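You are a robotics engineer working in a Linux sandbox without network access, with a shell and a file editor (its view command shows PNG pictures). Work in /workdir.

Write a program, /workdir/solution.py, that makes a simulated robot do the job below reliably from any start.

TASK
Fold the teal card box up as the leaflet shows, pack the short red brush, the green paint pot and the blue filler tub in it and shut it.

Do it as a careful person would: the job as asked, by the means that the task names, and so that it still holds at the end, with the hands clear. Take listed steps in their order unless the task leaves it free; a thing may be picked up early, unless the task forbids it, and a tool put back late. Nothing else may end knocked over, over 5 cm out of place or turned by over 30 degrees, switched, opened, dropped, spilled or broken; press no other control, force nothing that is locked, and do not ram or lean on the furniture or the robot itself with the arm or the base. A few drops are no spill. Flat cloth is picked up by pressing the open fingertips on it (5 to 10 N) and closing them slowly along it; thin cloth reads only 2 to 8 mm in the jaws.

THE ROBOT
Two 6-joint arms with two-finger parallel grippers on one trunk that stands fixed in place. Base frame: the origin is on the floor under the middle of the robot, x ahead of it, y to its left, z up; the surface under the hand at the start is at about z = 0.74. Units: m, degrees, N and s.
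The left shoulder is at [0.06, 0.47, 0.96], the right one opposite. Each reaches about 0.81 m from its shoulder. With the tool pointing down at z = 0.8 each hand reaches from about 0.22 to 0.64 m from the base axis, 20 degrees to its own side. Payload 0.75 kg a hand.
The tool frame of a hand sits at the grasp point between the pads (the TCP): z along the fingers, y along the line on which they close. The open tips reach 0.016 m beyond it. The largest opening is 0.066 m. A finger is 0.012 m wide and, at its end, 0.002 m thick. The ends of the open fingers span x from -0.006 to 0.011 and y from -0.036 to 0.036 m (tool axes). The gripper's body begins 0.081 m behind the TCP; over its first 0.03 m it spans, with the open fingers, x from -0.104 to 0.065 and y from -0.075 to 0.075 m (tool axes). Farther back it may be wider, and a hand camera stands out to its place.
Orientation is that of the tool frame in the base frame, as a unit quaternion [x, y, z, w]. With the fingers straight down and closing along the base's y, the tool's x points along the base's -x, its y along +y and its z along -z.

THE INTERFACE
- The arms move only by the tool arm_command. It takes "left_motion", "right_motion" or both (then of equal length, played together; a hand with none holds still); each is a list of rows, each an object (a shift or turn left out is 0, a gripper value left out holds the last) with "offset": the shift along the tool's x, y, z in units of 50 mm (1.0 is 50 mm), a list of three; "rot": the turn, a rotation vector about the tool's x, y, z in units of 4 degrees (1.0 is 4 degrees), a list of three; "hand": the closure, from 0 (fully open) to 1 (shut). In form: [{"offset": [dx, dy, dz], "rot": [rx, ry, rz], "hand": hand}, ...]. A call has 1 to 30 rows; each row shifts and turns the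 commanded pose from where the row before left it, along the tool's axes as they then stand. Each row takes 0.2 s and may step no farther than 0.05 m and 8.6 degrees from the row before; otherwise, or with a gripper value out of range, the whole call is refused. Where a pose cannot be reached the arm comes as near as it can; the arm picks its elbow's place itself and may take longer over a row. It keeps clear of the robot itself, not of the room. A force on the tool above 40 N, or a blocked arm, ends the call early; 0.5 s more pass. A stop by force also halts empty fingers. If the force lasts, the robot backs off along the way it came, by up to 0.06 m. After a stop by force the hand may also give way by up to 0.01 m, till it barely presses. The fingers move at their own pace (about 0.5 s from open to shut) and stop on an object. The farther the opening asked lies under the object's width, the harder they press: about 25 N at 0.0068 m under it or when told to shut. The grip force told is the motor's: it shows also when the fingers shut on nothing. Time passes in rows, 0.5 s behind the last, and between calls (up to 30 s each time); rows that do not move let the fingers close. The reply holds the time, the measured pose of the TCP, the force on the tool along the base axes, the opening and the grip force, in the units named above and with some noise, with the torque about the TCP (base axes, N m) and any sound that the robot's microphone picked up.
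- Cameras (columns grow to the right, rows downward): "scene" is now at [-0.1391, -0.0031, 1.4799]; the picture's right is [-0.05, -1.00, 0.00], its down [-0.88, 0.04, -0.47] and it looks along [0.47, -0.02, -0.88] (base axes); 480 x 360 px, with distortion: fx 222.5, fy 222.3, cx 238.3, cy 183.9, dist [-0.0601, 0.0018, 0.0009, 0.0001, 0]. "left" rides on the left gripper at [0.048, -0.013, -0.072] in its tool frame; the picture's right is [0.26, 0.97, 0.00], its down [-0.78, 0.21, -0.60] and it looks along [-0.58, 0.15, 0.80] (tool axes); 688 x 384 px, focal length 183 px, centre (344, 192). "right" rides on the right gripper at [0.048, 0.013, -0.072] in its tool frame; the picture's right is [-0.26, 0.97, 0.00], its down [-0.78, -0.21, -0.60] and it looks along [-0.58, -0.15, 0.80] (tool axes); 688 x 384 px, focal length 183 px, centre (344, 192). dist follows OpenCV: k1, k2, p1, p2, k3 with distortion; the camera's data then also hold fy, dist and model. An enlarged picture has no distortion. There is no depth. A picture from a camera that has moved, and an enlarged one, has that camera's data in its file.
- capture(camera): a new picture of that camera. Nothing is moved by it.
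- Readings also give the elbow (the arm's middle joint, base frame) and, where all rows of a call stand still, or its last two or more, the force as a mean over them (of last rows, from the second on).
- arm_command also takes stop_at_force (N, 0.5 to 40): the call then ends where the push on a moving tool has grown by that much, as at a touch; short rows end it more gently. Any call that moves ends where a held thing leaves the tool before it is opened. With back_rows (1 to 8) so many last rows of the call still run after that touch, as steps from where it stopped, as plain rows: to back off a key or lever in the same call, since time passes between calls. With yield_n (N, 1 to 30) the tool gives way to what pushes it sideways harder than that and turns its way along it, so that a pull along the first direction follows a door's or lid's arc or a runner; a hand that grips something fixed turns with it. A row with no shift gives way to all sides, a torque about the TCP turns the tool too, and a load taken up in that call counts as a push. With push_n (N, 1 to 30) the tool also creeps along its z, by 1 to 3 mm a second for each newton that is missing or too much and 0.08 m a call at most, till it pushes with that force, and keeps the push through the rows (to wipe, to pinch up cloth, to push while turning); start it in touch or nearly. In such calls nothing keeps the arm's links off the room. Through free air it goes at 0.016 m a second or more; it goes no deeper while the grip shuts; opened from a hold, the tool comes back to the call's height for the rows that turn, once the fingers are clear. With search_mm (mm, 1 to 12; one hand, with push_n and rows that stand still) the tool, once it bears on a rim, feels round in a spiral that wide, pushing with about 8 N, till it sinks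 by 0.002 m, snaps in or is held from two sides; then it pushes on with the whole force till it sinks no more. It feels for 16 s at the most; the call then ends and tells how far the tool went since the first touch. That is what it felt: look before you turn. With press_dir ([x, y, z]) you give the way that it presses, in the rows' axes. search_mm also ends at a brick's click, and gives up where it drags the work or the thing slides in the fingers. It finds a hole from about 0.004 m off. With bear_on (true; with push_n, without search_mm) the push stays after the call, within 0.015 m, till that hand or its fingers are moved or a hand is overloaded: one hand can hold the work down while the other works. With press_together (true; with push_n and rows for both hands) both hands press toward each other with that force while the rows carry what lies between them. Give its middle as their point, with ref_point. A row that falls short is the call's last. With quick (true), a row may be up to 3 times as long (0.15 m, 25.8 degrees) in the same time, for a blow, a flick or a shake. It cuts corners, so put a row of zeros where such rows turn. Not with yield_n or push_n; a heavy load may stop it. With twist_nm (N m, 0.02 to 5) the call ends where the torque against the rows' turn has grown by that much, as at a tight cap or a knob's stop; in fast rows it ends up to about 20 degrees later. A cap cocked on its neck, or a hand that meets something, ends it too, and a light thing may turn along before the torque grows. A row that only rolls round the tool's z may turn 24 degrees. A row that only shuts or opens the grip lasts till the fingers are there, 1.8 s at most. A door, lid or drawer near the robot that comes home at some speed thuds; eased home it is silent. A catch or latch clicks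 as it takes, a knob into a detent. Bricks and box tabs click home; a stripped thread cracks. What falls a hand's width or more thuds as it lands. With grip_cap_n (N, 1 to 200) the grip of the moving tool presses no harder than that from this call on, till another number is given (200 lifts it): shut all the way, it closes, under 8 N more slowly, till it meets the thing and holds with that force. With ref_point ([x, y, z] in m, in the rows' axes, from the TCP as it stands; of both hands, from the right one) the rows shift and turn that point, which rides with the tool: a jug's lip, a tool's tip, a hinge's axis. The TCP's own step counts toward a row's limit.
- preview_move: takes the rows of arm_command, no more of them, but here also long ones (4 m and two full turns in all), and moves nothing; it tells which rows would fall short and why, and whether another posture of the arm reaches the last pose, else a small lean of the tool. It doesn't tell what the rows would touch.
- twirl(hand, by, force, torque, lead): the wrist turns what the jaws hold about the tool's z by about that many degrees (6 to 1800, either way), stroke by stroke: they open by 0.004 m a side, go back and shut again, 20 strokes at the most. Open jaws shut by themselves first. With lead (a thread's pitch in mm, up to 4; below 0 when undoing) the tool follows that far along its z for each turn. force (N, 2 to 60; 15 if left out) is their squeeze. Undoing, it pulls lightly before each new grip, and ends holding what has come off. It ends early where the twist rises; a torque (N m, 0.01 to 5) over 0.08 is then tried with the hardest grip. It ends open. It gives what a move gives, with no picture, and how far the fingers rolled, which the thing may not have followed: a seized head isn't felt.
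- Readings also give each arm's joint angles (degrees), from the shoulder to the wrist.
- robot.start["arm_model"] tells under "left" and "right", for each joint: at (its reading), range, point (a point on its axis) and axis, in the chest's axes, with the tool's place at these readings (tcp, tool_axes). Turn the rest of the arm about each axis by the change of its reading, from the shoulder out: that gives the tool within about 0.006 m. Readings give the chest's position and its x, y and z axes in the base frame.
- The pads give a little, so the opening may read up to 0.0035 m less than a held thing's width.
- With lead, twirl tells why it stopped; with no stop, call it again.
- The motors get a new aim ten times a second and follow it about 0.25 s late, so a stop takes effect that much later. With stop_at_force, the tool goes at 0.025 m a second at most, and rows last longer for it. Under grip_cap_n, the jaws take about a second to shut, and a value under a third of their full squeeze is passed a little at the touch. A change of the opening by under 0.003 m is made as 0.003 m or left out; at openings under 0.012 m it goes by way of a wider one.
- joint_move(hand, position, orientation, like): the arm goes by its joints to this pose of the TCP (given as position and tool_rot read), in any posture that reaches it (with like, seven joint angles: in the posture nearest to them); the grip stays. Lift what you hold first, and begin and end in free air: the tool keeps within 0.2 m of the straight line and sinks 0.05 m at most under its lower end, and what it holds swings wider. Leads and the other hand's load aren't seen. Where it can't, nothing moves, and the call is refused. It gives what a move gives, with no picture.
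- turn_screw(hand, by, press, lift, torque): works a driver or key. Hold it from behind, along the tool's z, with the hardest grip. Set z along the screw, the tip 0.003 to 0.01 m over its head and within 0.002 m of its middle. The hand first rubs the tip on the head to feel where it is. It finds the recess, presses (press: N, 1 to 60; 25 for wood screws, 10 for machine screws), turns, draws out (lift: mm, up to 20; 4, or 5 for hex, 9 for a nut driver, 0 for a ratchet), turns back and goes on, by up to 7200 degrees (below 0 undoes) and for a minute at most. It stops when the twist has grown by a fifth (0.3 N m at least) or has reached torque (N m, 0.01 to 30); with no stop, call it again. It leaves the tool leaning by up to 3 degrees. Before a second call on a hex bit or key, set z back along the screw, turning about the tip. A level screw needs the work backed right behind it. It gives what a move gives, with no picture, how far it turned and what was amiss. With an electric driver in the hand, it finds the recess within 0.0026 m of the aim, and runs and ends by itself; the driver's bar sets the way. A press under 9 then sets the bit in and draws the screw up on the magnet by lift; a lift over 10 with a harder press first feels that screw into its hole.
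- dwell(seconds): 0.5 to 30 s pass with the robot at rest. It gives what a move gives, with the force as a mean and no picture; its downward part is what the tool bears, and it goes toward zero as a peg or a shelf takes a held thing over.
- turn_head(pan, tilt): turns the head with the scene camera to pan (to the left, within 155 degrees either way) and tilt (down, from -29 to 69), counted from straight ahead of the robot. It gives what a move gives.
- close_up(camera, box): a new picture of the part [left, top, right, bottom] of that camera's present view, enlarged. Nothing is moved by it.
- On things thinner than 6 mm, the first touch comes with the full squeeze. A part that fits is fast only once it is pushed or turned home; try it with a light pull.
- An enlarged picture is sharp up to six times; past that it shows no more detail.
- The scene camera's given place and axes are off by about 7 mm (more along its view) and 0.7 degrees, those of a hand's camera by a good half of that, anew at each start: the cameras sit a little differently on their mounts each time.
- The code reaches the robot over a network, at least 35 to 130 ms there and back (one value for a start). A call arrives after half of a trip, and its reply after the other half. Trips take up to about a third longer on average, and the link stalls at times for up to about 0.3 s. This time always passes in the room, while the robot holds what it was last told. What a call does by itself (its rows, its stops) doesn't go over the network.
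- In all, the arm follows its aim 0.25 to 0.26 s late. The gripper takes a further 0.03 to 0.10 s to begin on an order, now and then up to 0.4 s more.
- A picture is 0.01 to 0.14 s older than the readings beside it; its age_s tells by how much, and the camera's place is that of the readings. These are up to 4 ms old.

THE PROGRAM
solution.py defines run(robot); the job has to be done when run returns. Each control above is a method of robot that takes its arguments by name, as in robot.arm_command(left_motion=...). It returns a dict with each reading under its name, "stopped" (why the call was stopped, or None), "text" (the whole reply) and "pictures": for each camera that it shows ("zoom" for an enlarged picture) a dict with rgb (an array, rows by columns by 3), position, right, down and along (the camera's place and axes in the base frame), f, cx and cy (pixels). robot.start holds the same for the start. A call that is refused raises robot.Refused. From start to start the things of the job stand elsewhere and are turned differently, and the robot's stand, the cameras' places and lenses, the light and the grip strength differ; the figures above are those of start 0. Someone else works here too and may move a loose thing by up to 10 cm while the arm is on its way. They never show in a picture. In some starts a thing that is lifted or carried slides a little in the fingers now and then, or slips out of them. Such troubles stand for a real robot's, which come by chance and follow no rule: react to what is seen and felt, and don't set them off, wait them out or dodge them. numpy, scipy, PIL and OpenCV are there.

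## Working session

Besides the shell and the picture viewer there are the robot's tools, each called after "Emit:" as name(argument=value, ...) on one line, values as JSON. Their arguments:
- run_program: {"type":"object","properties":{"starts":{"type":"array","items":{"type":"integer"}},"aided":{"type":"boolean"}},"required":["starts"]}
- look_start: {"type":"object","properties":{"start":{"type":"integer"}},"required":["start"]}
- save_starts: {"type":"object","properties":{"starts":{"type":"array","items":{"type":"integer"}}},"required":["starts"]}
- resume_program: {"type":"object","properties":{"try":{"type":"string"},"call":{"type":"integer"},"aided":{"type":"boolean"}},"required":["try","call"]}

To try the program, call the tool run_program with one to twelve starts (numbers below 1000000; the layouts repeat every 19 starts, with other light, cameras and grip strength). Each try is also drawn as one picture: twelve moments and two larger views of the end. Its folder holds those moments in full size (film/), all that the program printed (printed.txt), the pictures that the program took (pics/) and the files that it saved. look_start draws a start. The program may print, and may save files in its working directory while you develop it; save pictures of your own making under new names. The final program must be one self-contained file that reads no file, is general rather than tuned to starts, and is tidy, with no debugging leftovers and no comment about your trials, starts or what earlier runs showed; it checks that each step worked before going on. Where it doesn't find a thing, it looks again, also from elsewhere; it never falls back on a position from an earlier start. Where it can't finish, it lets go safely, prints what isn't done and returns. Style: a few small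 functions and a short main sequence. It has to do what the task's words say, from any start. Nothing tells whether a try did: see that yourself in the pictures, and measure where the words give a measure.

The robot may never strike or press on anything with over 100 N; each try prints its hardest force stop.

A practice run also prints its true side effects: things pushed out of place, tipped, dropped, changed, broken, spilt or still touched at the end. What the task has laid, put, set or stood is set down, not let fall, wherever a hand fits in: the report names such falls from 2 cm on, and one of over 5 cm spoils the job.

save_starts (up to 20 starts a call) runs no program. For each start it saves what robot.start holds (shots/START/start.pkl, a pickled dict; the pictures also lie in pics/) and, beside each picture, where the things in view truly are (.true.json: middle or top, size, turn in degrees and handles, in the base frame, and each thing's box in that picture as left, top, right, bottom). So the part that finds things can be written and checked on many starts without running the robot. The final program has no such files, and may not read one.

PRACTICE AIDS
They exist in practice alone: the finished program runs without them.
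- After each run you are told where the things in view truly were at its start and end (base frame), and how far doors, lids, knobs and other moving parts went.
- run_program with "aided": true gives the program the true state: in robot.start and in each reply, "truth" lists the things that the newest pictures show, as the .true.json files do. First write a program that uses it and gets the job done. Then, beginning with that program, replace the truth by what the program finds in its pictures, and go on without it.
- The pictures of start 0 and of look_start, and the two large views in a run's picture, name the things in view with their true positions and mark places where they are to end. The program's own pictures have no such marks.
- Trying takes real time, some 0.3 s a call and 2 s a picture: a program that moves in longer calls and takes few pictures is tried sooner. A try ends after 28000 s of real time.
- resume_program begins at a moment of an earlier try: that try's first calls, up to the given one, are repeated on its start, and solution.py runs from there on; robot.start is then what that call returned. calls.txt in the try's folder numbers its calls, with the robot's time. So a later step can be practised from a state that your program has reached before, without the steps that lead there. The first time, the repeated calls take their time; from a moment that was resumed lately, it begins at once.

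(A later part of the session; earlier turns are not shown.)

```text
truly, at the start (base frame, m): teal card box middle [0.482, -0.206, 0.741], turned 152.0 degrees; short red brush middle [0.455, 0.165, 0.748], turned 23.0 degrees; teal card box inside top [0.481, -0.207, 0.743], turned 152.0 degrees; green paint pot middle [0.558, 0.084, 0.757], turned 127.0 degrees; blue filler tub middle [0.55, 0.297, 0.754], turned -21.0 degrees; teal card box right side middle [0.385, -0.155, 0.741], turned to 0.0 degrees (shut 90.0, open 0.0); teal card box right back ear middle [0.335, -0.252, 0.741], turned to 0.0 degrees (shut 90.0, open 0.0); teal card box right front ear middle [0.437, -0.056, 0.741], turned to -0.0 degrees (shut 90.0, open 0.0); teal card box front wall middle [0.533, -0.109, 0.741], turned to -0.0 degrees (shut 90.0, open 0.0); teal card box back wall middle [0.431, -0.303, 0.741], turned to -0.0 degrees (shut 90.0, open 0.0); teal card box wall top middle [0.545, -0.086, 0.741], turned to -0.0 degrees (shut 90.0, open 0.0); teal card box right lid wing middle [0.293, -0.351, 0.741], turned to 0.0 degrees (shut 90.0, open 0.0); teal card box inner wall middle [0.556, -0.064, 0.741], turned to 0.0 degrees (shut 90.0, open 0.0); teal card box lid middle [0.383, -0.395, 0.741], turned to 0.0 degrees (shut 90.0, open 0.0); teal card box left side middle [0.578, -0.257, 0.741], turned to 0.0 degrees (shut 90.0, open 0.0); teal card box left back ear middle [0.528, -0.353, 0.741], turned to 0.0 degrees (shut 90.0, open 0.0)
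truly, at the end (base frame, m): teal card box middle [0.384, -0.02, 0.741], turned 168.0 degrees; teal card box inside top [0.384, -0.022, 0.743], turned 168.0 degrees; green paint pot middle [0.353, 0.001, 0.76], turned 116.0 degrees; blue filler tub middle [0.421, -0.014, 0.757], turned -33.0 degrees; teal card box back wall middle [0.367, -0.105, 0.764], turned to 90.5 degrees (shut 90.0, open 0.0); teal card box right back ear middle [0.308, -0.089, 0.764], turned to 90.0 degrees (shut 90.0, open 0.0); teal card box wall top middle [0.401, 0.062, 0.787], turned to 82.3 degrees (shut 90.0, open 0.0); teal card box front wall middle [0.402, 0.065, 0.764], turned to 89.4 degrees (shut 90.0, open 0.0); teal card box inner wall middle [0.401, 0.058, 0.765], turned to 96.7 degrees (shut 90.0, open 0.0); teal card box lid flap middle [0.4, 0.055, 0.762], turned to 88.6 degrees (shut 90.0, open 0.0); teal card box lid middle [0.384, -0.025, 0.783], turned to 91.8 degrees (shut 90.0, open 0.0)
truly, parts that move: teal card box right side turns from 90 (shut) to 0 (open) degrees: 0 at the start, -0.5 to 145.3 on the way, 88.8 at the end; teal card box right back ear turns from 90 (shut) to 0 (open) degrees: 0 at the start, -25.6 to 145.7 on the way, 90 at the end; teal card box right front ear turns from 90 (shut) to 0 (open) degrees: -0 at the start, -25.7 to 148.3 on the way, 89.6 at the end; teal card box front wall turns from 90 (shut) to 0 (open) degrees: -0 at the start, -0.1 to 90.6 on the way, 89.4 at the end; teal card box back wall turns from 90 (shut) to 0 (open) degrees: -0 at the start, -0.4 to 90.6 on the way, 90.5 at the end; teal card box wall top turns from 90 (shut) to 0 (open) degrees: -0 at the start, -0 to 98.3 on the way, 82.3 at the end; teal card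 box right lid wing turns from 90 (shut) to 0 (open) degrees: 0 at the start, -0.9 to 114.5 on the way, 86.6 at the end; teal card box inner wall turns from 90 (shut) to 0 (open) degrees: 0 at the start, 0 to 108.2 on the way, 96.7 at the end

start 156: the program ran to its end; ended at 982 s after 491 calls; force stops 0; side effects: none; picture: runs/066_start156/film.png
truly, at the start (base frame, m): teal card box middle [0.339, -0.049, 0.741], turned 148.0 degrees; short red brush middle [0.298, 0.301, 0.748], turned -28.0 degrees; teal card box inside top [0.338, -0.05, 0.743], turned 148.0 degrees; green paint pot middle [0.284, 0.169, 0.757], turned 60.0 degrees; blue filler tub middle [0.436, 0.267, 0.754], turned -103.0 degrees; teal card box right front ear middle [0.307, 0.104, 0.741], turned to -0.0 degrees (shut 90.0, open 0.0); teal card box inner wall middle [0.425, 0.087, 0.741], turned to 0.0 degrees (shut 90.0, open 0.0); teal card box right side middle [0.247, 0.01, 0.741], turned to 0.0 degrees (shut 90.0, open 0.0); teal card box wall top middle [0.411, 0.066, 0.741], turned to -0.0 degrees (shut 90.0, open 0.0); leaflet middle [0.629, 0.122, 0.873], turned -81.0 degrees; teal card box back wall middle [0.281, -0.141, 0.741], turned to -0.0 degrees (shut 90.0, open 0.0); teal card box right back ear middle [0.189, -0.082, 0.741], turned to 0.0 degrees (shut 90.0, open 0.0); teal card box front wall middle [0.397, 0.044, 0.741], turned to -0.0 degrees (shut 90.0, open 0.0); teal card box left side middle [0.431, -0.107, 0.741], turned to 0.0 degrees (shut 90.0, open 0.0); teal card box left back ear middle [0.373, -0.199, 0.741], turned to 0.0 degrees (shut 90.0, open 0.0); teal card box lid middle [0.225, -0.229, 0.741], turned to -0.0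 degrees (shut 90.0, open 0.0)
truly, at the end (base frame, m): teal card box middle [0.342, -0.017, 0.741], turned 169.0 degrees; short red brush middle [0.335, -0.061, 0.751], turned -13.0 degrees; teal card box inside top [0.342, -0.019, 0.743], turned 169.0 degrees; green paint pot middle [0.308, 0.005, 0.76], turned 51.0 degrees; teal card box back wall middle [0.326, -0.102, 0.764], turned to 90.6 degrees (shut 90.0, open 0.0); leaflet middle [0.631, -0.329, 0.873], turned 90.0 degrees; teal card box right back ear middle [0.267, -0.087, 0.764], turned to 91.4 degrees (shut 90.0, open 0.0); teal card box wall top middle [0.357, 0.065, 0.787], turned to 83.6 degrees (shut 90.0, open 0.0); teal card box front wall middle [0.358, 0.068, 0.764], turned to 89.4 degrees (shut 90.0, open 0.0); teal card box inner wall middle [0.357, 0.061, 0.765], turned to 95.5 degrees (shut 90.0, open 0.0); teal card box lid flap middle [0.356, 0.058, 0.762], turned to 88.6 degrees (shut 90.0, open 0.0); teal card box lid middle [0.341, -0.022, 0.783], turned to 91.8 degrees (shut 90.0, open 0.0); teal card box left lid wing middle [0.423, -0.035, 0.766], turned to 87.6 degrees (shut 90.0, open 0.0); teal card box left side middle [0.427, -0.033, 0.764], turned to 89.4 degrees (shut 90.0, open 0.0)
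truly, parts that move: teal card box right front ear turns from 90 (shut) to 0 (open) degrees: -0 at the start, -60.3 to 152.1 on the way, 89.6 at the end; teal card box inner wall turns from 90 (shut) to 0 (open) degrees: 0 at the start, 0 to 105 on the way, 95.5 at the end; teal card box right side turns from 90 (shut) to 0 (open) degrees: 0 at the start, 0 to 155.1 on the way, 90 at the end; teal card box wall top turns from 90 (shut) to 0 (open) degrees: -0 at the start, -0 to 98.4 on the way, 83.6 at the end; teal card box back wall turns from 90 (shut) to 0 (open) degrees: -0 at the start, -0.8 to 90.6 on the way, 90.6 at the end; teal card box right back ear turns from 90 (shut) to 0 (open) degrees: 0 at the start, -60.3 to 155.3 on the way, 91.4 at the end; teal card box front wall turns from 90 (shut) to 0 (open) degrees: -0 at the start, -0.1 to 90.5 on the way, 89.4 at the end; teal card box left side turns from 90 (shut) to 0 (open) degrees: 0 at the start, 0 to 149.5 on the way, 89.4 at the end

start 157: the program ran to its end; ended at 1075 s after 523 calls; force stops 1, the hardest at 40 N; side effects: none; picture: runs/066_start157/film.png
truly, at the start (base frame, m): teal card box middle [0.285, -0.249, 0.741], turned 161.0 degrees; short red brush middle [0.331, 0.039, 0.748], turned 95.0 degrees; teal card box inside top [0.285, -0.25, 0.743], turned 161.0 degrees; green paint pot middle [0.342, 0.218, 0.757], turned 57.0 degrees; blue filler tub middle [0.415, 0.049, 0.754], turned 125.0 degrees; teal card box left front ear middle [0.425, -0.179, 0.741], turned to -0.0 degrees (shut 90.0, open 0.0); teal card box front wall middle [0.321, -0.145, 0.741], turned to -0.0 degrees (shut 90.0, open 0.0); teal card box wall top middle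 [0.329, -0.121, 0.741], turned to -0.0 degrees (shut 90.0, open 0.0); teal card box inner wall middle [0.338, -0.097, 0.741], turned to 0.0 degrees (shut 90.0, open 0.0); teal card box left side middle [0.388, -0.284, 0.741], turned to 0.0 degrees (shut 90.0, open 0.0); teal card box right front ear middle [0.219, -0.107, 0.741], turned to -0.0 degrees (shut 90.0, open 0.0); leaflet middle [0.606, -0.036, 0.873], turned -91.0 degrees; teal card box left back ear middle [0.353, -0.387, 0.741], turned to 0.0 degrees (shut 90.0, open 0.0); teal card box back wall middle [0.25, -0.352, 0.741], turned to -0.0 degrees (shut 90.0, open 0.0); teal card box left lid wing middle [0.308, -0.485, 0.741], turned to 0.0 degrees (shut 90.0, open 0.0); teal card box lid middle [0.216, -0.45, 0.741], turned to 0.0 degrees (shut 90.0, open 0.0)
truly, at the end (base frame, m): teal card box middle [0.35, -0.002, 0.741], turned 167.0 degrees; teal card box inside top [0.349, -0.003, 0.743], turned 167.0 degrees; green paint pot middle [0.317, 0.019, 0.76], turned 43.0 degrees; leaflet middle [0.58, -0.531, 0.873], turned 89.0 degrees; teal card box back wall middle [0.331, -0.086, 0.764], turned to 90.5 degrees (shut 90.0, open 0.0); teal card box wall top middle [0.368, 0.08, 0.787], turned to 82.7 degrees (shut 90.0, open 0.0); teal card box front wall middle [0.369, 0.083, 0.764], turned to 89.4 degrees (shut 90.0, open 0.0); teal card box right back ear middle [0.272, -0.069, 0.764], turned to 90.0 degrees (shut 90.0, open 0.0); teal card box inner wall middle [0.367, 0.076, 0.765], turned to 96.3 degrees (shut 90.0, open 0.0); teal card box lid flap middle [0.367, 0.073, 0.762], turned to 88.6 degrees (shut 90.0, open 0.0); teal card box right side middle [0.265, 0.017, 0.764], turned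 to 89.4 degrees (shut 90.0, open 0.0); teal card box lid middle [0.349, -0.006, 0.783], turned to 91.8 degrees (shut 90.0, open 0.0); teal card box right lid wing middle [0.269, 0.014, 0.766], turned to 87.6 degrees (shut 90.0, open 0.0)
truly, parts that move: teal card box left front ear turns from 90 (shut) to 0 (open) degrees: -0 at the start, -63.2 to 148.2 on the way, 89.6 at the end; teal card box front wall turns from 90 (shut) to 0 (open) degrees: -0 at the start, -0.1 to 90.5 on the way, 89.4 at the end; teal card box wall top turns from 90 (shut) to 0 (open) degrees: -0 at the start, -0 to 98.4 on the way, 82.7 at the end; teal card box inner wall turns from 90 (shut) to 0 (open) degrees: 0 at the start, 0 to 107.8 on the way, 96.3 at the end; teal card box left side turns from 90 (shut) to 0 (open) degrees: 0 at the start, 0 to 156.1 on the way, 90 at the end; teal card box right front ear turns from 90 (shut) to 0 (open) degrees: -0 at the start, -34.9 to 149.3 on the way, 89.6 at the end; teal card box left back ear turns from 90 (shut) to 0 (open) degrees: 0 at the start, -63.2 to 153.1 on the way, 90.2 at the end; teal card box back wall turns from 90 (shut) to 0 (open) degrees: -0 at the start, -0.6 to 90.6 on the way, 90.5 at the end
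```

```bash
cd /workdir && ./bi 066; grep -h "^STOPPED" runs/066_*/out.txt | grep -v "left the tool" | cut -c1-160; for s in 153; do tail -42 runs/066_start$s/out.txt | cut -c1-220; done
```

```text
start127:  |3: 22 |4: S 14 0 S 0
start141:  |3: 23 |4: 0 0 0 0 24 |5: |8: |9: 0 0 15
start142:  |3: 24 |4: 24 |5: |8: |9: 25 |10: 25 |11: 30 DONE
start150:  |3: 27 |4: 27 |5: |8: |9: 23 |10: 32 |11: S DONE
start151:  |3: 28 |4: 22 |5: |8: |9: 26 |10: 28 |11: 31 DONE
start152:  |3: 25 |4: 20 |5: |8: |9: 24 |10: 24 |11: 32 DONE
start153:  |3: 28 |4: 21 |5: |8: |9: 27 |10: 26 |11: 42 DONE
start154:  |3: 21 |4: 22 |5: |8: |9: 24 |10: 25 |11: 26 DONE
start155:  |3: 24 |4: 20 S 74 74 |5: |8: |9: 24 |10: 22 |11: 38 DONE
start156:  |3: 22 |4: 0 20 |5: |8: |9: 22 |10: 24 |11: 32 DONE
start157:  |3: 24 |4: 25 S 55 |5: |8: |9: 21 |10: 23 |11: 27 DONE
start79:  |3: 27 |4: 27 |5: |8: |9: 21 |10: 23 |11: 46 DONE
STOPPED 170 stopped in row 5 (left hand): the force on the tool passed its limit at 40 N (the readings are from after the stop); the commanded pose is now the m
STOPPED 265 stopped in row 8 (left hand): the force on the tool passed its limit at 40 N (the readings are from after the stop); the commanded pose is now the m
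STOPPED 342 stopped in row 1 (right hand): the force on the tool passed its limit at 40 N (the readings are from after the stop) (hand on the other arm); the co
STOPPED 149 stopped in row 12 (left hand): the force on the tool passed its limit at 40 N (the readings are from after the stop); the commanded pose is now the 
STOPPED 159 stopped in row 10 (left hand): the force on the tool passed its limit at 40 N (the readings are from after the stop); the commanded pose is now the 
[362] . gripped box [374.7  99.8   0. ] [-0.2 -0.1  5.6] F=90 | gap 8.4 err [-2.4 -1.3 -0.1] F [-1.  3.  4.]
pin height -0.0
[370] . pinned box [383.7  94.9   0. ] [ 0.  -0.1  0.4]  | gap 58.3 err [-2.4 -1.8  0.9] F [ -1.   3. -15.]
[372] . touch box [383.6  94.8   0.1] [0.  0.1 0.4] FL=0 | gap 64.7 err [-1.3  0.5 -0.4] F [ 1. 16. -8.]
[373] . up 15 [36.   8.3] box [383.7  95.    0.1] [0.1 0.1 0.4] FL=15 | gap 65.1 err [-1.3  0.3 -2.3] F [-1. 14. -1.]
[374] . more 31 [30.5 21.2] box [383.7  95.2   0.2] [0.1 0.  0.4] FL=37 | gap 64.9 err [-0.8  2.8  4.5] F [  2.  17. -14.]
[375] . more 31 [28.  23.8] box [383.7  95.2   0.2] [0.1 0.  0.4] FL=42 | gap 64.7 err [-1.   5.2  7.1] F [  2.  17. -16.]
[375] . held 42 [28.  23.8] box [383.7  95.2   0.2] [0.1 0.  0.4] FL=42 | gap 64.7 err [-1.   5.2  7.1] F [  2.  17. -16.]
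[377] . off box [383.7  95.2   0.2] [0.1 0.  0.4] FL=19 | gap 62.0 err [-0.3 -0.8 -0.2] F [ 2.  2. -3.]
[379] . under box [383.7  95.2   0.2] [0.1 0.  0.4] FL=19 | gap 60.5 err [-2.9  0.8 -0.5] F [ 2. 10. -6.]
[381] . top 140/140 box [383.7  95.3   0.2] [0.1 0.  0.5] FL=142 | gap 24.1 err [-2.   1.2 -1.6] F [-2.  1. -1.]
[389] measured FL=83(85) at [388.1  95.5] 0.6
== 12 raising the back wall t 803.5
[395] . gripped box [383.1  94.5   0.2] [-0.2 -0.1  0.5] F=90 | gap 8.4 err [-1.7 -0.8 -0. ] F [-2.  3.  6.]
[402] . gripped box [342.7   7.6  -0. ] [-0.1 -0.   0.4] F=90 | gap 8.4 err [-1.5 -2.7 -0.8] F [0. 1. 0.]
[404] . tipped box [345.   10.1   7.7] [-5.2 -0.1  0.5] B=11? | gap 8.4 err [ 0.8 -0.6 -0.6] F [ 1. -0. -3.]
[406] . under box [347.7  12.2   0.5] [ 0.1 -0.2  1.2] B=2? | gap 61.8 err [ 1.5 -0.6  1.1] F [ 1.  2. -3.]
[408] . stand box [347.5  12.3  -0.3] [ 0.1 -0.   1.1] B=89? | gap 61.9 err [-2.7 -0.6  0.2] F [-1. -1.  0.]
[413] measured B=43(42) at [351.9  10.9] 0.8
== 13 packing the red brush t 861.0
hand sees red brush [-0.2 -0.9 -0.1] yaw 11.5 nod 0.0
[420] . grip box [347.6  12.   -0.3] [ 0.2 -0.   1.2]  | gap 16.9 err [-0.4  0.1 -1.9] F [-2.  2.  6.]
[424] . down box [347.5  11.8  -0. ] [-0.1 -0.   1.1]  | gap 16.9 err [-0.5 -0.3 -0.1] F [-4.  7. 11.]
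== 14 packing the blue tub t 884.0
hand sees blue tub [ 72.9 -23.6   0. ] yaw 0.0 nod 20.0
hand sees blue tub [-3.   0.7  0. ] yaw 0.0 nod 20.0
[439] . grip box [347.4  12.5  -0.5] [ 0.2 -0.3  0.9]  | gap 48.5 err [ 0.2  1.3 -1.4] F [-5.  2.  5.]
[443] . down box [347.4  12.3  -0.1] [0. 0. 1.]  | gap 48.5 err [-3.3 -1.4 -1.1] F [ 2. -2. -3.]
== 15 packing the green pot t 908.0
hand sees green pot [ 1.6 -1.6  0. ] yaw 0.0 nod 9.6
[454] . grip box [347.4  12.4  -0.2] [ 0. -0.  1.]  | gap 40.1 err [-0.1 -0.3  0.2] F [-4.  2.  6.]
[458] . down box [347.4  12.3  -0.1] [-0.  0.  1.]  | gap 40.1 err [-3.6  0.1  0. ] F [-1.  2.  2.]
== 16 shutting the lid t 929.8
[466] . gripped box [346.7  12.1  -0.2] [-0.1  0.   1.1] fS=89 | gap 1.9 err [-1.2 -1.4  0. ] F [-0.  1. -1.]
[471] . swung box [335.8 -37.1  -0.3] [ -0.1  -0.1 -13.9] B=91 L=33 FL=85 fW=62 nW=64? | gap 65.9 err [-1.5  1.6  1.5] F [-1. -1.  1.]
[477] . lid (1, 38, 18, 1, 11) box [341.2 -31.7   0. ] [  0.    0.1 -13.6] B=90 L=37 FL=85 fW=114 nW=117 | gap 66.0 err [-2.6  1.7  0.7] F [-14.  -8.   6.]
span 150.0
shutting the lid: seeing the box
[495] look err [ 4.9  2.8 90.1] moved [-0.5  1.9  0.1]
[495] measured L=99(17) B=105(46) at [394.8   2.5] 58.2
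ALL DONE box [381.5   4.8  -0.3] [ -0.1   0.1 -31.5] F=89 T=83 I=96 B=46 L=17 FL=85 fS=89? fF=90? fB=89 fW=65 nS=90 nF=90? nB=89? nW=67
end t 1001.0 calls 496
```

```bash
cd /workdir && sed -n '/== 4 /,$p' runs/066_start127/out.txt | grep -v "^  File\|^    \|TEXT" | cut -c1-200 | head -70
```

```text
== 4 folding the near side up t 221.8
pin height 0.9
[140] . pinned box [327.3 -75.3   0.2] [ 0.1  0.1 -6.2]  | gap 49.4 err [-2.8 -3.4  0.9] F [  1.  -0. -11.]
[142] . hauled box [386.  -70.7   0.1] [ 0.   0.  -8.3]  | gap 50.6 err [-1.4  1.3  0.8] F [-0.  0. -8.]
[144] . hauled box [399.3 -65.2   0.1] [ 0.1  0.  -8.6]  | gap 49.3 err [5.2 9.5 1.1] F [-4.  2. -6.]
[146] look err [0.1 0.2 0. ] moved [-11.  -11.   -2.9]
[146] . hauled box [383.7 -79.6   0.1] [ 0.1  0.  -7.4]  | gap 49.4 err [-8.2 -4.7  0.9] F [-0.  3. -5.]
pin height 0.6
[153] . pinned box [384.  -79.6   0.1] [ 0.1  0.  -7.4]  | gap 49.6 err [-3.6 -3.2  0.9] F [  2.  -1. -11.]
[155] . hauled box [401.1 -64.    0.1] [ 0.1  0.  -8.1]  | gap 49.9 err [5.1 9.  1.2] F [ -3.   0. -10.]
[157] . hauled box [384.7 -78.5   0.2] [ 0.   0.  -6.9]  | gap 49.4 err [-7.7 -2.6  1.2] F [-3.  6. -3.]
[159] . hauled box [403.1 -66.    0.1] [ 0.1  0.  -7.8]  | gap 49.8 err [4.2 7.3 1.3] F [-4.  2. -8.]
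pin height 0.6
[166] . pinned box [403.1 -66.1   0. ] [ 0.1 -0.1 -7.8]  | gap 57.6 err [-2.5 -2.7  1. ] F [ -0.   1. -16.]
[168] . touch box [403.3 -66.2   0.1] [ 0.1  0.  -7.7] nS=0 | gap 64.6 err [ 1.9 -1.5  1.1] F [ 16.   5. -13.]
[169] . up 14 [40.1  8.8] box [407.4 -66.5   0.1] [ 0.   0.  -6.5] nS=10 | gap 64.5 err [ 4.  -4.  -4.6] F [13. -2.  1.]
STOPPED 170 stopped in row 5 (left hand): the force on the tool passed its limit at 40 N (the readings are from after the stop); the commanded pose is now the measured one
folding the near side up: a move fell short: stopped in row 5 (left hand): the force on the tool passed its limit at 40 N (the readings are from after the stop); the commanded pose is now the measured
[175] measured nS=0(0) nF=-1(0) nB=3(0) at [414.4 -67.8] -4.8
[177] measured nS=3(0) at [414.4 -67.8] -4.8
pin height 0.5
[184] . pinned box [414.7 -66.7  -0.1] [ 0.  -0.1 -4.3]  | gap 49.6 err [-3.8 -4.5  1. ] F [-1.  3. -8.]
[186] . hauled box [399.3 -65.8   0. ] [ 0.1  0.1 -3.5]  | gap 49.3 err [-3.8 -0.8  1.3] F [-1.  3. -5.]
pin height 1.0
[193] . pinned box [399.3 -65.9   0. ] [ 0.1  0.1 -3.5]  | gap 57.4 err [-1.8 -1.1  1. ] F [ -2.   3. -15.]
[195] . touch box [399.3 -65.9   0. ] [ 0.1  0.1 -3.5] nS=0 | gap 64.6 err [ 2.5 -2.3  0.6] F [ 20.   9. -16.]
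[196] . up 14 [39.4  8.1] box [403.3 -65.5   0. ] [ 0.  -0.1 -2.2] nS=9 | gap 64.8 err [ 4.9 -4.9 -5.4] F [14. -1.  1.]
[197] . more 32 [33.2 12.2] box [409.2 -64.8  -0.1] [ 0.1 -0.1  0.5] nS=14 | gap 64.8 err [  7.2 -10.   -9.8] F [15.  2. -4.]
[197] . held 22 [33.2 12.2] box [409.2 -64.8  -0.1] [ 0.1 -0.1  0.5] nS=14 | gap 64.8 err [  7.2 -10.   -9.8] F [15.  2. -4.]
folding the near side up: the fingertip has slipped off the edge
[201] measured nS=0(0) nF=0(0) nB=4(0) at [408.2 -66.3] 0.1
[203] measured nS=0(0) at [408.2 -66.3] 0.1
pin height -0.5
[212] . pinned box [408.4 -65.1   0.3] [0.1 0.1 0.6]  | gap 49.9 err [-2.6 -1.3  0.8] F [  1.   1. -12.]
pin height 0.5
[216] . pinned box [408.5 -65.1  -0.1] [-0.  -0.   0.6]  | gap 49.4 err [-3.8 -2.4  1. ] F [ 1.  1. -8.]
[218] . hauled box [400.3 -69.8  -0. ] [-0.  -0.  -2.5]  | gap 49.3 err [-1.7 -4.   1.2] F [  1.  -0. -12.]
[220] . hauled box [397.3 -68.7  -0. ] [-0.  -0.  -3.3]  | gap 49.1 err [-1.5 -4.2  1.2] F [-0.  2. -9.]
pin height 0.8
[227] . pinned box [397.6 -68.   -0.1] [ 0.1 -0.1 -3.4]  | gap 57.6 err [-2.3 -1.4  1. ] F [  1.   0. -16.]
[229] . touch box [397.8 -68.1  -0. ] [ 0.1 -0.1 -3.4] nS=0 | gap 64.6 err [ 2.1 -2.1  0.8] F [ 18.   6. -13.]
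[230] . up 15 [37.7  8.5] box [404.  -67.7  -0.1] [ 0.2 -0.1 -0.8] nS=10 | gap 64.6 err [ 6.5 -7.3 -5.1] F [15.  2. -0.]
[231] . more 32 [-22.4  22.8] box [406.  -66.7  -0. ] [ 0.1 -0.   0.8] nS=0 | gap 61.9 err [ 61.1 -28.9   1.7] F [-1. -1.  5.]
[231] . held 137 [-22.4  22.8] box [406.  -66.7  -0. ] [ 0.1 -0.   0.8] nS=0 | gap 61.9 err [ 61.1 -28.9   1.7] F [-1. -1.  5.]
folding the near side up: the fingertip has slipped off the edge
[237] measured nS=-1(0) nF=1(0) nB=3(0) at [405.4 -68.1] 0.4
[239] measured nS=-1(0) at [405.4 -68.1] 0.4
pin height -0.5
[246] . pinned box [405.9 -67.   -0. ] [-0.   0.1  0.8]  | gap 49.8 err [-1.4 -1.2  0.8] F [ -0.   0. -10.]
pin height 0.5
[250] . pinned box [405.9 -66.9  -0.1] [-0.  -0.   0.8]  | gap 49.4 err [-3.6 -1.8  0.9] F [ 0.  1. -8.]
[252] . hauled box [398.1 -71.7  -0. ] [-0.  -0.  -2.5]  | gap 49.4 err [-3.7 -4.7  1.1] F [  4.  -3. -18.]
[254] . hauled box [395.8 -68.3  -0. ] [-0.  0. -4.]  | gap 49.4 err [-3.1 -3.7  1. ] F [  4.  -3. -13.]
pin height 0.7
[261] . pinned box [396.2 -68.    0. ] [ 0.1  0.  -4.1]  | gap 57.6 err [-1.6 -2.3  1. ] F [  1.  -0. -16.]
[263] . touch box [396.6 -68.1   0.1] [ 0.1  0.1 -4. ] nS=0 | gap 65.3 err [ 2.5 -1.5  0.9] F [ 20.   7. -15.]
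[264] . up 16 [36.2  8.9] box [404.6 -66.7  -0.1] [ 0.1 -0.1 -0.8] nS=10 | gap 65.1 err [ 8.2 -6.8 -4.4] F [17.  5. -7.]
STOPPED 265 stopped in row 8 (left hand): the force on the tool passed its limit at 40 N (the readings are from after the stop); the commanded pose is now the measured one
folding the near side up: a move fell short: stopped in row 8 (left hand): the force on the tool passed its limit at 40 N (the readings are from after the stop); the commanded pose is now the measured
[270] measured nS=-2(0) nF=1(0) nB=5(0) at [404.9 -67.1] -0.3
[272] measured nS=6(0) at [404.9 -67.1] -0.3
pin height -0.6
[279] . pinned box [404.9 -66.2   0.1] [0.  0.1 0.2]  | gap 49.9 err [-2.   0.3  0.9] F [  0.  -0. -11.]
pin height 0.9
[283] . pinned box [404.8 -66.2  -0.1] [-0.   0.   0.2]  | gap 49.3 err [ 0.5 -1.1  1. ] F [-1.  1. -9.]
[285] . hauled box [399.6 -70.   -0.1] [-0.   0.  -2.8]  | gap 49.6 err [-0.8 -2.7  0.8] F [ -2.   3. -11.]
[287] . hauled box [398.5 -67.2  -0. ] [-0.   0.  -4.4]  | gap 49.6 err [-0.1 -0.4  0.8] F [  1.  -1. -12.]
pin height 1.0
[294] . pinned box [398.7 -67.2   0. ] [ 0.1  0.1 -4.4]  | gap 57.4 err [ 0.3 -0.9  1. ] F [ -4.   5. -11.]
[296] . touch box [398.7 -67.1   0.1] [ 0.1  0.1 -4.3] nS=0 | gap 64.5 err [ 3.7 -0.   1.1] F [ 16.   4. -11.]
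```

```bash
cd /workdir && (sed -n '/== 4 /,/== 5 /p' runs/066_start141/out.txt; sed -n '/== 9 /,$p' runs/066_start141/out.txt) | grep -v "^  File\|^    \|TEXT\|pin height" | cut -c1-170 | head -90; grep -h "error\|mount" runs/066_start141/out.txt runs/066_start127/out.txt | cut -c1-150
```

```text
== 4 folding the near side up t 221.5
[137] . pinned box [331.  -67.1   0.1] [ 0.1  0.1 -8.6]  | gap 49.7 err [-2.  -2.3  1. ] F [-1.  3. -7.]
[139] . hauled box [385.1 -70.    0.1] [ 0.1  0.  -8.4]  | gap 50.1 err [-1.4  1.   1.1] F [  3.  -4. -13.]
[141] . hauled box [395.4 -66.2   0.1] [ 0.1  0.  -8. ]  | gap 50.4 err [3.1 6.1 1.2] F [ -1.  -1. -11.]
[148] . pinned box [395.4 -66.2   0.1] [ 0.1  0.  -8. ]  | gap 57.5 err [ 0.1 -0.7  1. ] F [ -1.   1. -16.]
[150] . touch box [395.4 -66.2   0.1] [ 0.1  0.  -8. ] nS=0 | gap 64.9 err [ 2.7 -1.8  0. ] F [ 16.   6. -14.]
[151] . up 15 [42.   9.9] box [396.6 -66.4   0.1] [ 0.1  0.  -7.6] nS=13 | gap 64.9 err [ 2.3 -2.4 -3.5] F [15.  1. -4.]
[152] . more 31 [-26.5  23.4] box [399.  -66.5   0. ] [-0.  -0.1 -6.7] nS=0 | gap 61.9 err [ 65.5 -25.4   2.8] F [-0.  0.  3.]
[152] . held 141 [-26.5  23.4] box [399.  -66.5   0. ] [-0.  -0.1 -6.7] nS=0 | gap 61.9 err [ 65.5 -25.4   2.8] F [-0.  0.  3.]
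folding the near side up: the fingertip has slipped off the edge
[156] measured nS=-1(0) nF=2(0) nB=5(0) at [401.9 -69.4] -6.5
[158] measured nS=-1(0) at [401.9 -69.4] -6.5
[165] . pinned box [398.7 -67.6  -0.1] [ 0.  -0.1 -6.6]  | gap 57.5 err [ 0.6 -2.9  1. ] F [ -3.   4. -14.]
[167] . touch box [398.8 -67.5  -0.1] [ 0.  -0.1 -6.5] nS=0 | gap 65.1 err [ 2.8 -3.5 -0.1] F [ 18.   6. -14.]
[168] . up 13 [42.2  8.6] box [400.2 -67.1  -0. ] [ 0.  0. -6.] nS=11 | gap 65.1 err [ 2.2 -4.  -4.8] F [15.  0. -3.]
[169] . more 32 [-28.8  23.4] box [403.3 -66.1   0.1] [-0.   0.1 -4.1] nS=0 | gap 61.9 err [ 67.4 -28.8   2.6] F [-0.  2.  0.]
[170] . more 32 [-27.8  24.8] box [403.  -66.1   0.1] [-0.   0.1 -4.2] nS=0 | gap 61.9 err [ 66.4 -27.1   4. ] F [-1. -1.  2.]
[170] . held 140 [-27.8  24.8] box [403.  -66.1   0.1] [-0.   0.1 -4.2] nS=0 | gap 61.9 err [ 66.4 -27.1   4. ] F [-1. -1.  2.]
[172] . off box [403.  -66.1   0.1] [ 0.   0.1 -4.2] nS=0 | gap 61.9 err [ 0.1 -1.4 -0.7] F [-1.  1. -2.]
[174] . under box [403.  -66.1   0.1] [ 0.   0.1 -4.2] nS=0 | gap 60.5 err [ 1.6 -3.6 -0.5] F [10.  3. -4.]
[176] . top 149/143 box [406.8 -64.6   0.1] [-0.  -0.1 -2.3] nS=0 | gap 24.4 err [ 12.  -10.   -4.1] F [-1. -0.  2.]
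[177] . top 150 box [406.8 -64.6   0.1] [-0.  -0.1 -2.3] nS=0 | gap 24.4 err [12.9 -7.4 -3.2] F [-2. -3.  7.]
[178] . top 143 box [406.8 -64.6   0.1] [-0.  -0.1 -2.3] nS=0 | gap 24.4 err [12.2 -9.5 -2.4] F [2. 2. 0.]
[186] measured nS=-2(0) nF=2(0) nB=2(0) at [408.9 -66.8] -2.1
[188] measured nS=-2(0) at [408.9 -66.8] -2.1
[195] . pinned box [405.9 -65.   -0. ] [ 0.1 -0.  -2.1]  | gap 49.5 err [-3.8 -3.3  0.9] F [  3.  -3. -13.]
[197] . hauled box [396.8 -65.4   0.1] [ 0.   0.1 -2.8]  | gap 49.9 err [-4.1  0.2  0.9] F [ 3. -3. -9.]
[204] . pinned box [396.6 -65.6   0.1] [ 0.   0.1 -2.8]  | gap 57.5 err [ 1.8 -2.5  1. ] F [ -3.   4. -14.]
[206] . touch box [397.1 -65.3   0.1] [ 0.1  0.1 -2.5] nS=0 | gap 65.3 err [ 2.9 -2.2 -0.1] F [ 17.   4. -10.]
[207] . up 16 [39.7  9.6] box [400.9 -64.6  -0.1] [ 0.1 -0.1 -0.8] nS=12 | gap 64.9 err [ 4.6 -4.8 -3.9] F [17.  6. -8.]
[208] . more 32 [-21.9  24.5] box [403.1 -63.9   0. ] [ 0.1 -0.   0.5] nS=0 | gap 61.9 err [ 60.7 -27.9   3.8] F [ 1.  2. -2.]
[208] . held 134 [-21.9  24.5] box [403.1 -63.9   0. ] [ 0.1 -0.   0.5] nS=0 | gap 61.9 err [ 60.7 -27.9   3.8] F [ 1.  2. -2.]
folding the near side up: the fingertip has slipped off the edge
[212] measured nS=-2(0) nF=0(0) nB=4(0) at [405.3 -65.9] 0.6
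[214] measured nS=-2(0) at [405.3 -65.9] 0.6
[221] . pinned box [401.7 -63.9   0.2] [ 0.1 -0.   0.6]  | gap 49.7 err [-1.   0.   0.9] F [-2. -0. -9.]
[225] . pinned box [401.7 -63.9  -0.2] [-0.  -0.2  0.6]  | gap 49.5 err [-3.1 -3.6  1. ] F [  2.  -0. -13.]
[227] . hauled box [397.6 -69.5  -0. ] [-0.1  0.  -3.3]  | gap 49.2 err [-2.4 -5.   1.5] F [  1.   1. -13.]
[236] . pinned box [397.7 -68.8   0.1] [ 0.1  0.1 -3.3]  | gap 57.5 err [-1.6 -2.3  0.9] F [ -2.   4. -13.]
[238] . touch box [398.3 -68.7   0.1] [ 0.1  0.1 -3. ] nS=0 | gap 65.5 err [ 3.2 -1.9  0. ] F [ 20.   8. -16.]
[239] . up 15 [40.5  9.4] box [401.1 -68.2   0. ] [ 0.1 -0.1 -2. ] nS=12 | gap 65.3 err [ 4.  -3.1 -3.9] F [16.  2. -6.]
[240] . more 32 [-28.3  23.6] box [403.  -67.5   0. ] [ 0.   0.1 -0.4] nS=0 | gap 61.9 err [ 66.9 -31.8   2.9] F [-1.  0.  2.]
[241] . more 32 [-27.6  25.2] box [402.9 -67.5   0. ] [ 0.   0.1 -0.4] nS=0 | gap 61.9 err [ 66.2 -30.2   4.4] F [ 1.  3. -2.]
[241] . held 140 [-27.6  25.2] box [402.9 -67.5   0. ] [ 0.   0.1 -0.4] nS=0 | gap 61.9 err [ 66.2 -30.2   4.4] F [ 1.  3. -2.]
[243] . off box [402.8 -67.5   0.1] [ 0.   0.1 -0.5] nS=0 | gap 61.9 err [-0.2 -0.9  0.5] F [ 1.  2. -2.]
[245] . under box [402.9 -67.5  -0.1] [ 0.  -0.1 -0.4] nS=0 | gap 61.0 err [ 1.8 -3.6 -0.4] F [11.  6. -9.]
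[247] . top 148/143 box [406.6 -66.9   0. ] [-0.  -0.1  0.9] nS=0 | gap 24.4 err [11.3 -9.5 -3.6] F [ 1.  2. -2.]
[248] . top 146 box [406.6 -67.    0. ] [-0.  -0.1  0.9] nS=0 | gap 24.4 err [ 8.9 -6.5 -2. ] F [ 6.  6. -7.]
[249] . top 147 box [406.6 -67.    0. ] [-0.  -0.1  0.9] nS=0 | gap 24.4 err [  9.  -10.1  -4.6] F [ 2.  2. -2.]
[250] . top 145 box [406.6 -67.    0. ] [-0.  -0.1  0.9] nS=0 | gap 24.4 err [10.4 -9.5 -4.6] F [ 1.  2. -1.]
[256] measured nS=0(0) nF=1(0) nB=6(0) at [410.1 -70.2] 1.1
[258] measured nS=3(0) at [410.1 -70.2] 1.1
[267] . pinned box [406.8 -68.3   0.1] [0.  0.1 1. ]  | gap 49.9 err [-0.4  0.3  0.9] F [ -1.   0. -11.]
[271] . pinned box [406.7 -68.4  -0.1] [-0.   0.   1.1]  | gap 49.2 err [-4.8 -0.5  1. ] F [  5.  -5. -15.]
[273] . hauled box [404.9 -69.7  -0.1] [-0.   0.  -3.2]  | gap 49.9 err [ 1.5 -1.7  1.2] F [ -1.   1. -12.]
[275] . hauled box [395.6 -66.    0. ] [-0.   0.  -4.1]  | gap 49.9 err [-3.2  2.2  1.2] F [-0.  0. -8.]
[282] . pinned box [395.6 -66.    0. ] [ 0.  -0.  -4.1]  | gap 57.5 err [-1.2 -0.8  1. ] F [ -2.   2. -12.]
[284] . touch box [396.  -66.    0.1] [ 0.   0.1 -4. ] nS=0 | gap 64.9 err [ 4.4 -1.7  0. ] F [ 16.   5. -13.]
[285] . up 14 [40.7  8.7] box [397.  -66.1   0. ] [ 0.1 -0.  -3.5] nS=11 | gap 64.9 err [ 3.6 -2.8 -4.8] F [15.  3. -6.]
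[286] . more 32 [35.1 17.4] box [400.7 -66.3  -0. ] [ 0.1 -0.1 -1.9] nS=22 | gap 64.9 err [ 5.3 -6.1 -4.5] F [ 16.   4. -10.]
[287] . more 32 [34.4 18.1] box [401.  -66.3   0.1] [ 0.1  0.  -1.9] nS=24 | gap 65.1 err [ 6.1 -6.2 -3.8] F [ 17.   6. -13.]
[287] . held 30 [34.4 18.1] box [401.  -66.3   0.1] [ 0.1  0.  -1.9] nS=24 | gap 65.1 err [ 6.1 -6.2 -3.8] F [ 17.   6. -13.]
[289] . off box [401.  -66.3  -0.1] [ 0.1 -0.1 -1.9] nS=7 | gap 61.9 err [ 0.3 -0.4 -0.5] F [ 1.  3. -4.]
[291] . under box [401.1 -66.3  -0.1] [ 0.1 -0.1 -1.8] nS=7 | gap 60.7 err [-0.4 -2.2 -0.5] F [ 12.   7. -11.]
[293] . top 134/143 box [404.7 -65.2   0.1] [ 0.1 -0.  -0.7] nS=136 | gap 23.9 err [4.1 1.2 3.7] F [ 1. -4.  0.]
[294] . top 141 box [404.8 -65.2   0.1] [ 0.  -0.  -0.7] nS=143 | gap 24.4 err [-0.9  1.3  4.5] F [  8.   5. -13.]
[295] . top 144 box [404.7 -65.1   0.1] [ 0.  -0.  -0.7] nS=145 | gap 24.4 err [-0.6  1.3  4.1] F [  6.   3. -12.]
[303] measured nS=87(88) nF=-15(-15) nB=-14(-15) at [407.5 -66.4] -0.5
== 5 folding the front ears in t 588.7
== 9 folding the far wing up t 821.9
[409] . gripped box [362.1   9.8  -0.1] [-0.1 -0.   0.1] F=90 | gap 8.5 err [-1.3 -0.4 -1.5] F [-1.  1.  3.]
[417] . pinned box [332.6  86.5   0.1] [ 0.  -0.   0.4]  | gap 58.4 err [-2.  -0.4  0.9] F [ -4.   9. -10.]
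[419] . touch box [332.7  86.5   0. ] [-0.  -0.1  0.4] fW=0 | gap 64.6 err [-3.2  0.6  0.6] F [-17.  -2.  -0.]
[420] . up 17 [33.   8.4] box [333.6  86.1   0.1] [ 0.  -0.  -0.1] fW=12 | gap 65.5 err [-3.6 -0.7 -2.2] F [-17.  -1.   2.]
[421] . more 31 [-19.5   4.8] box [334.6  85.9   0.1] [ 0.1  0.  -0.5] fW=0 | gap 62.3 err [-51.3  22.7 -10.3] F [2. 1. 2.]
[421] . held 170 [-19.5   4.8] box [334.6  85.9   0.1] [ 0.1  0.  -0.5] fW=0 | gap 62.3 err [-51.3  22.7 -10.3] F [2. 1. 2.]
folding the far wing up: the fingertip has slipped off the edge
[425] measured fW=-1(0) at [338.2  83.7] -0.5
[427] measured fW=33(0) at [338.2  83.7] -0.5
[434] . pinned box [334.5  85.7   0.1] [ 0.  -0.  -0.5]  | gap 58.4 err [-3.8 -2.4  1. ] F [ -3.   7. -12.]
[437] . under box [334.5  85.6   0. ] [ 0.  -0.1 -0.5] fW=1 | gap 61.0 err [ 0.6 -0.5  0.7] F [-14.  -4.   5.]
[439] . top 124/104 box [335.6  85.1   0.2] [ 0.1  0.  -1. ] fW=0 | gap 25.5 err [-11.5   3.3  -4.5] F [-3. -2.  2.]
[440] . top 124 box [335.6  85.1   0.2] [ 0.1  0.  -1. ] fW=0 | gap 25.5 err [-13.5   5.9  -5.4] F [-3. -4.  5.]
[441] . top 111 box [335.6  85.1   0.2] [ 0.1  0.  -1. ] fW=0 | gap 25.5 err [-11.9   6.2  -3.1] F [0. 0. 2.]
[442] . top 104 box [335.6  85.1   0.2] [ 0.1  0.  -1. ] fW=0 | gap 25.5 err [-11.8   6.9  -2.3] F [1. 1. 1.]
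[450] measured fW=-3(0) at [339.   83.6] -0.9
[452] measured fW=-3(0) at [339.   83.6] -0.9
[459] . pinned box [335.5  85.5   0. ] [ 0.  0. -1.]  | gap 58.2 err [-3.6 -2.9  1. ] F [ -3.   8. -14.]
[461] . touch box [335.5  85.6   0.1] [ 0.1  0.1 -1. ] fW=0 | gap 64.2 err [-3.   0.8  0.5] F [-18.  -2.  -1.]
[462] . up 99 [0.3 7.2] box [335.6  85.7  -0. ] [-0. -0. -1.] fW=0 | gap 61.6 err [-34.1  15.6  -2.4] F [-4.  0.  0.]
right mount [-2.5 -0.6  2.1] [  -0.5   -0.6    0.6    1.4    2.2    1.    -5.6 -216.6]
right mount [-2.5 -0.5  1.7] [-0.5 -1.7  0.4 -0.1 -0.6 -0.   0.8  2.7]
right error [ 0.3 -0.  -0.1 -1.4  0.9 -2.1 -2.9  5.2  0.  -0.2 -0.1  0. ]
left mount [ 2.2  0.5 -2.7] [  -1.4    0.3    8.8 -216.9    0.4   -0.    -0.7    1.2]
left mount [ 2.6  0.4 -3.4] [  0.4   0.3  -1.    1.9  -0.8  -0.3   7.1 -43.7]
left error [-0.  -0.3 -0.5 -0.4  0.6  0.8 -8.8  6.9 -2.5 -0.4  0.2  0. ]
right error [-0.1  0.1 -0.2 -1.6  0.9 -2.4 -0.   1.3  0.7 -0.  -0.   0. ]
left mount [ 2.3  0.3 -3.2] [ 0.5 -0.3 -0.3  0.6  0.6 -1.3 -0.9  0.8]
left error [-0.3 -0.2  0.1  0.4 -0.4  0.2 -1.2 -0.9 -1.2  0.1 -0.1  0. ]
right mount [ 4.8 -0.5 -1.5] [  -1.    -1.8    1.     1.7   -2.5   19.5   54.5 -191.5]
right mount [ 3.7 -1.1 -0.8] [-1.4 -5.5  0.7 -0.9 -0.   0.6  0.3  5.3]
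right error [ 1.4  0.5  0.3 -1.4 -0.2  0.3 -7.1  7.1  2.5 -0.5 -0.2  0. ]
left mount [-2.9  3.9  5.7] [ -43.2    1.9    1.2 -212.7   -0.8   13.5   45.3  -91.9]
left mount [-0.5  0.4 -3.7] [   0.7   -0.8   -0.9    1.4   -1.7    1.2  158.5 -128.9]
left error [  1.5  -0.1   0.4  -4.   -1.2   1.1 -14.3  14.2   2.7  -0.1   0.    0. ]
right error [ 0.1  0.2  0.5 -1.9  0.5 -0.6 -1.3  5.2  2.1 -0.1 -0.3  0. ]
left mount [-0.8  0.3 -3.4] [ 1.2 -1.4 -0.5 -0.3  0.3  0.3 -1.2  2.8]
left error [ 1.3  0.2  0.3 -3.2 -1.5  0.5 -4.   3.5  1.8  0.3 -0.3  0. ]
```

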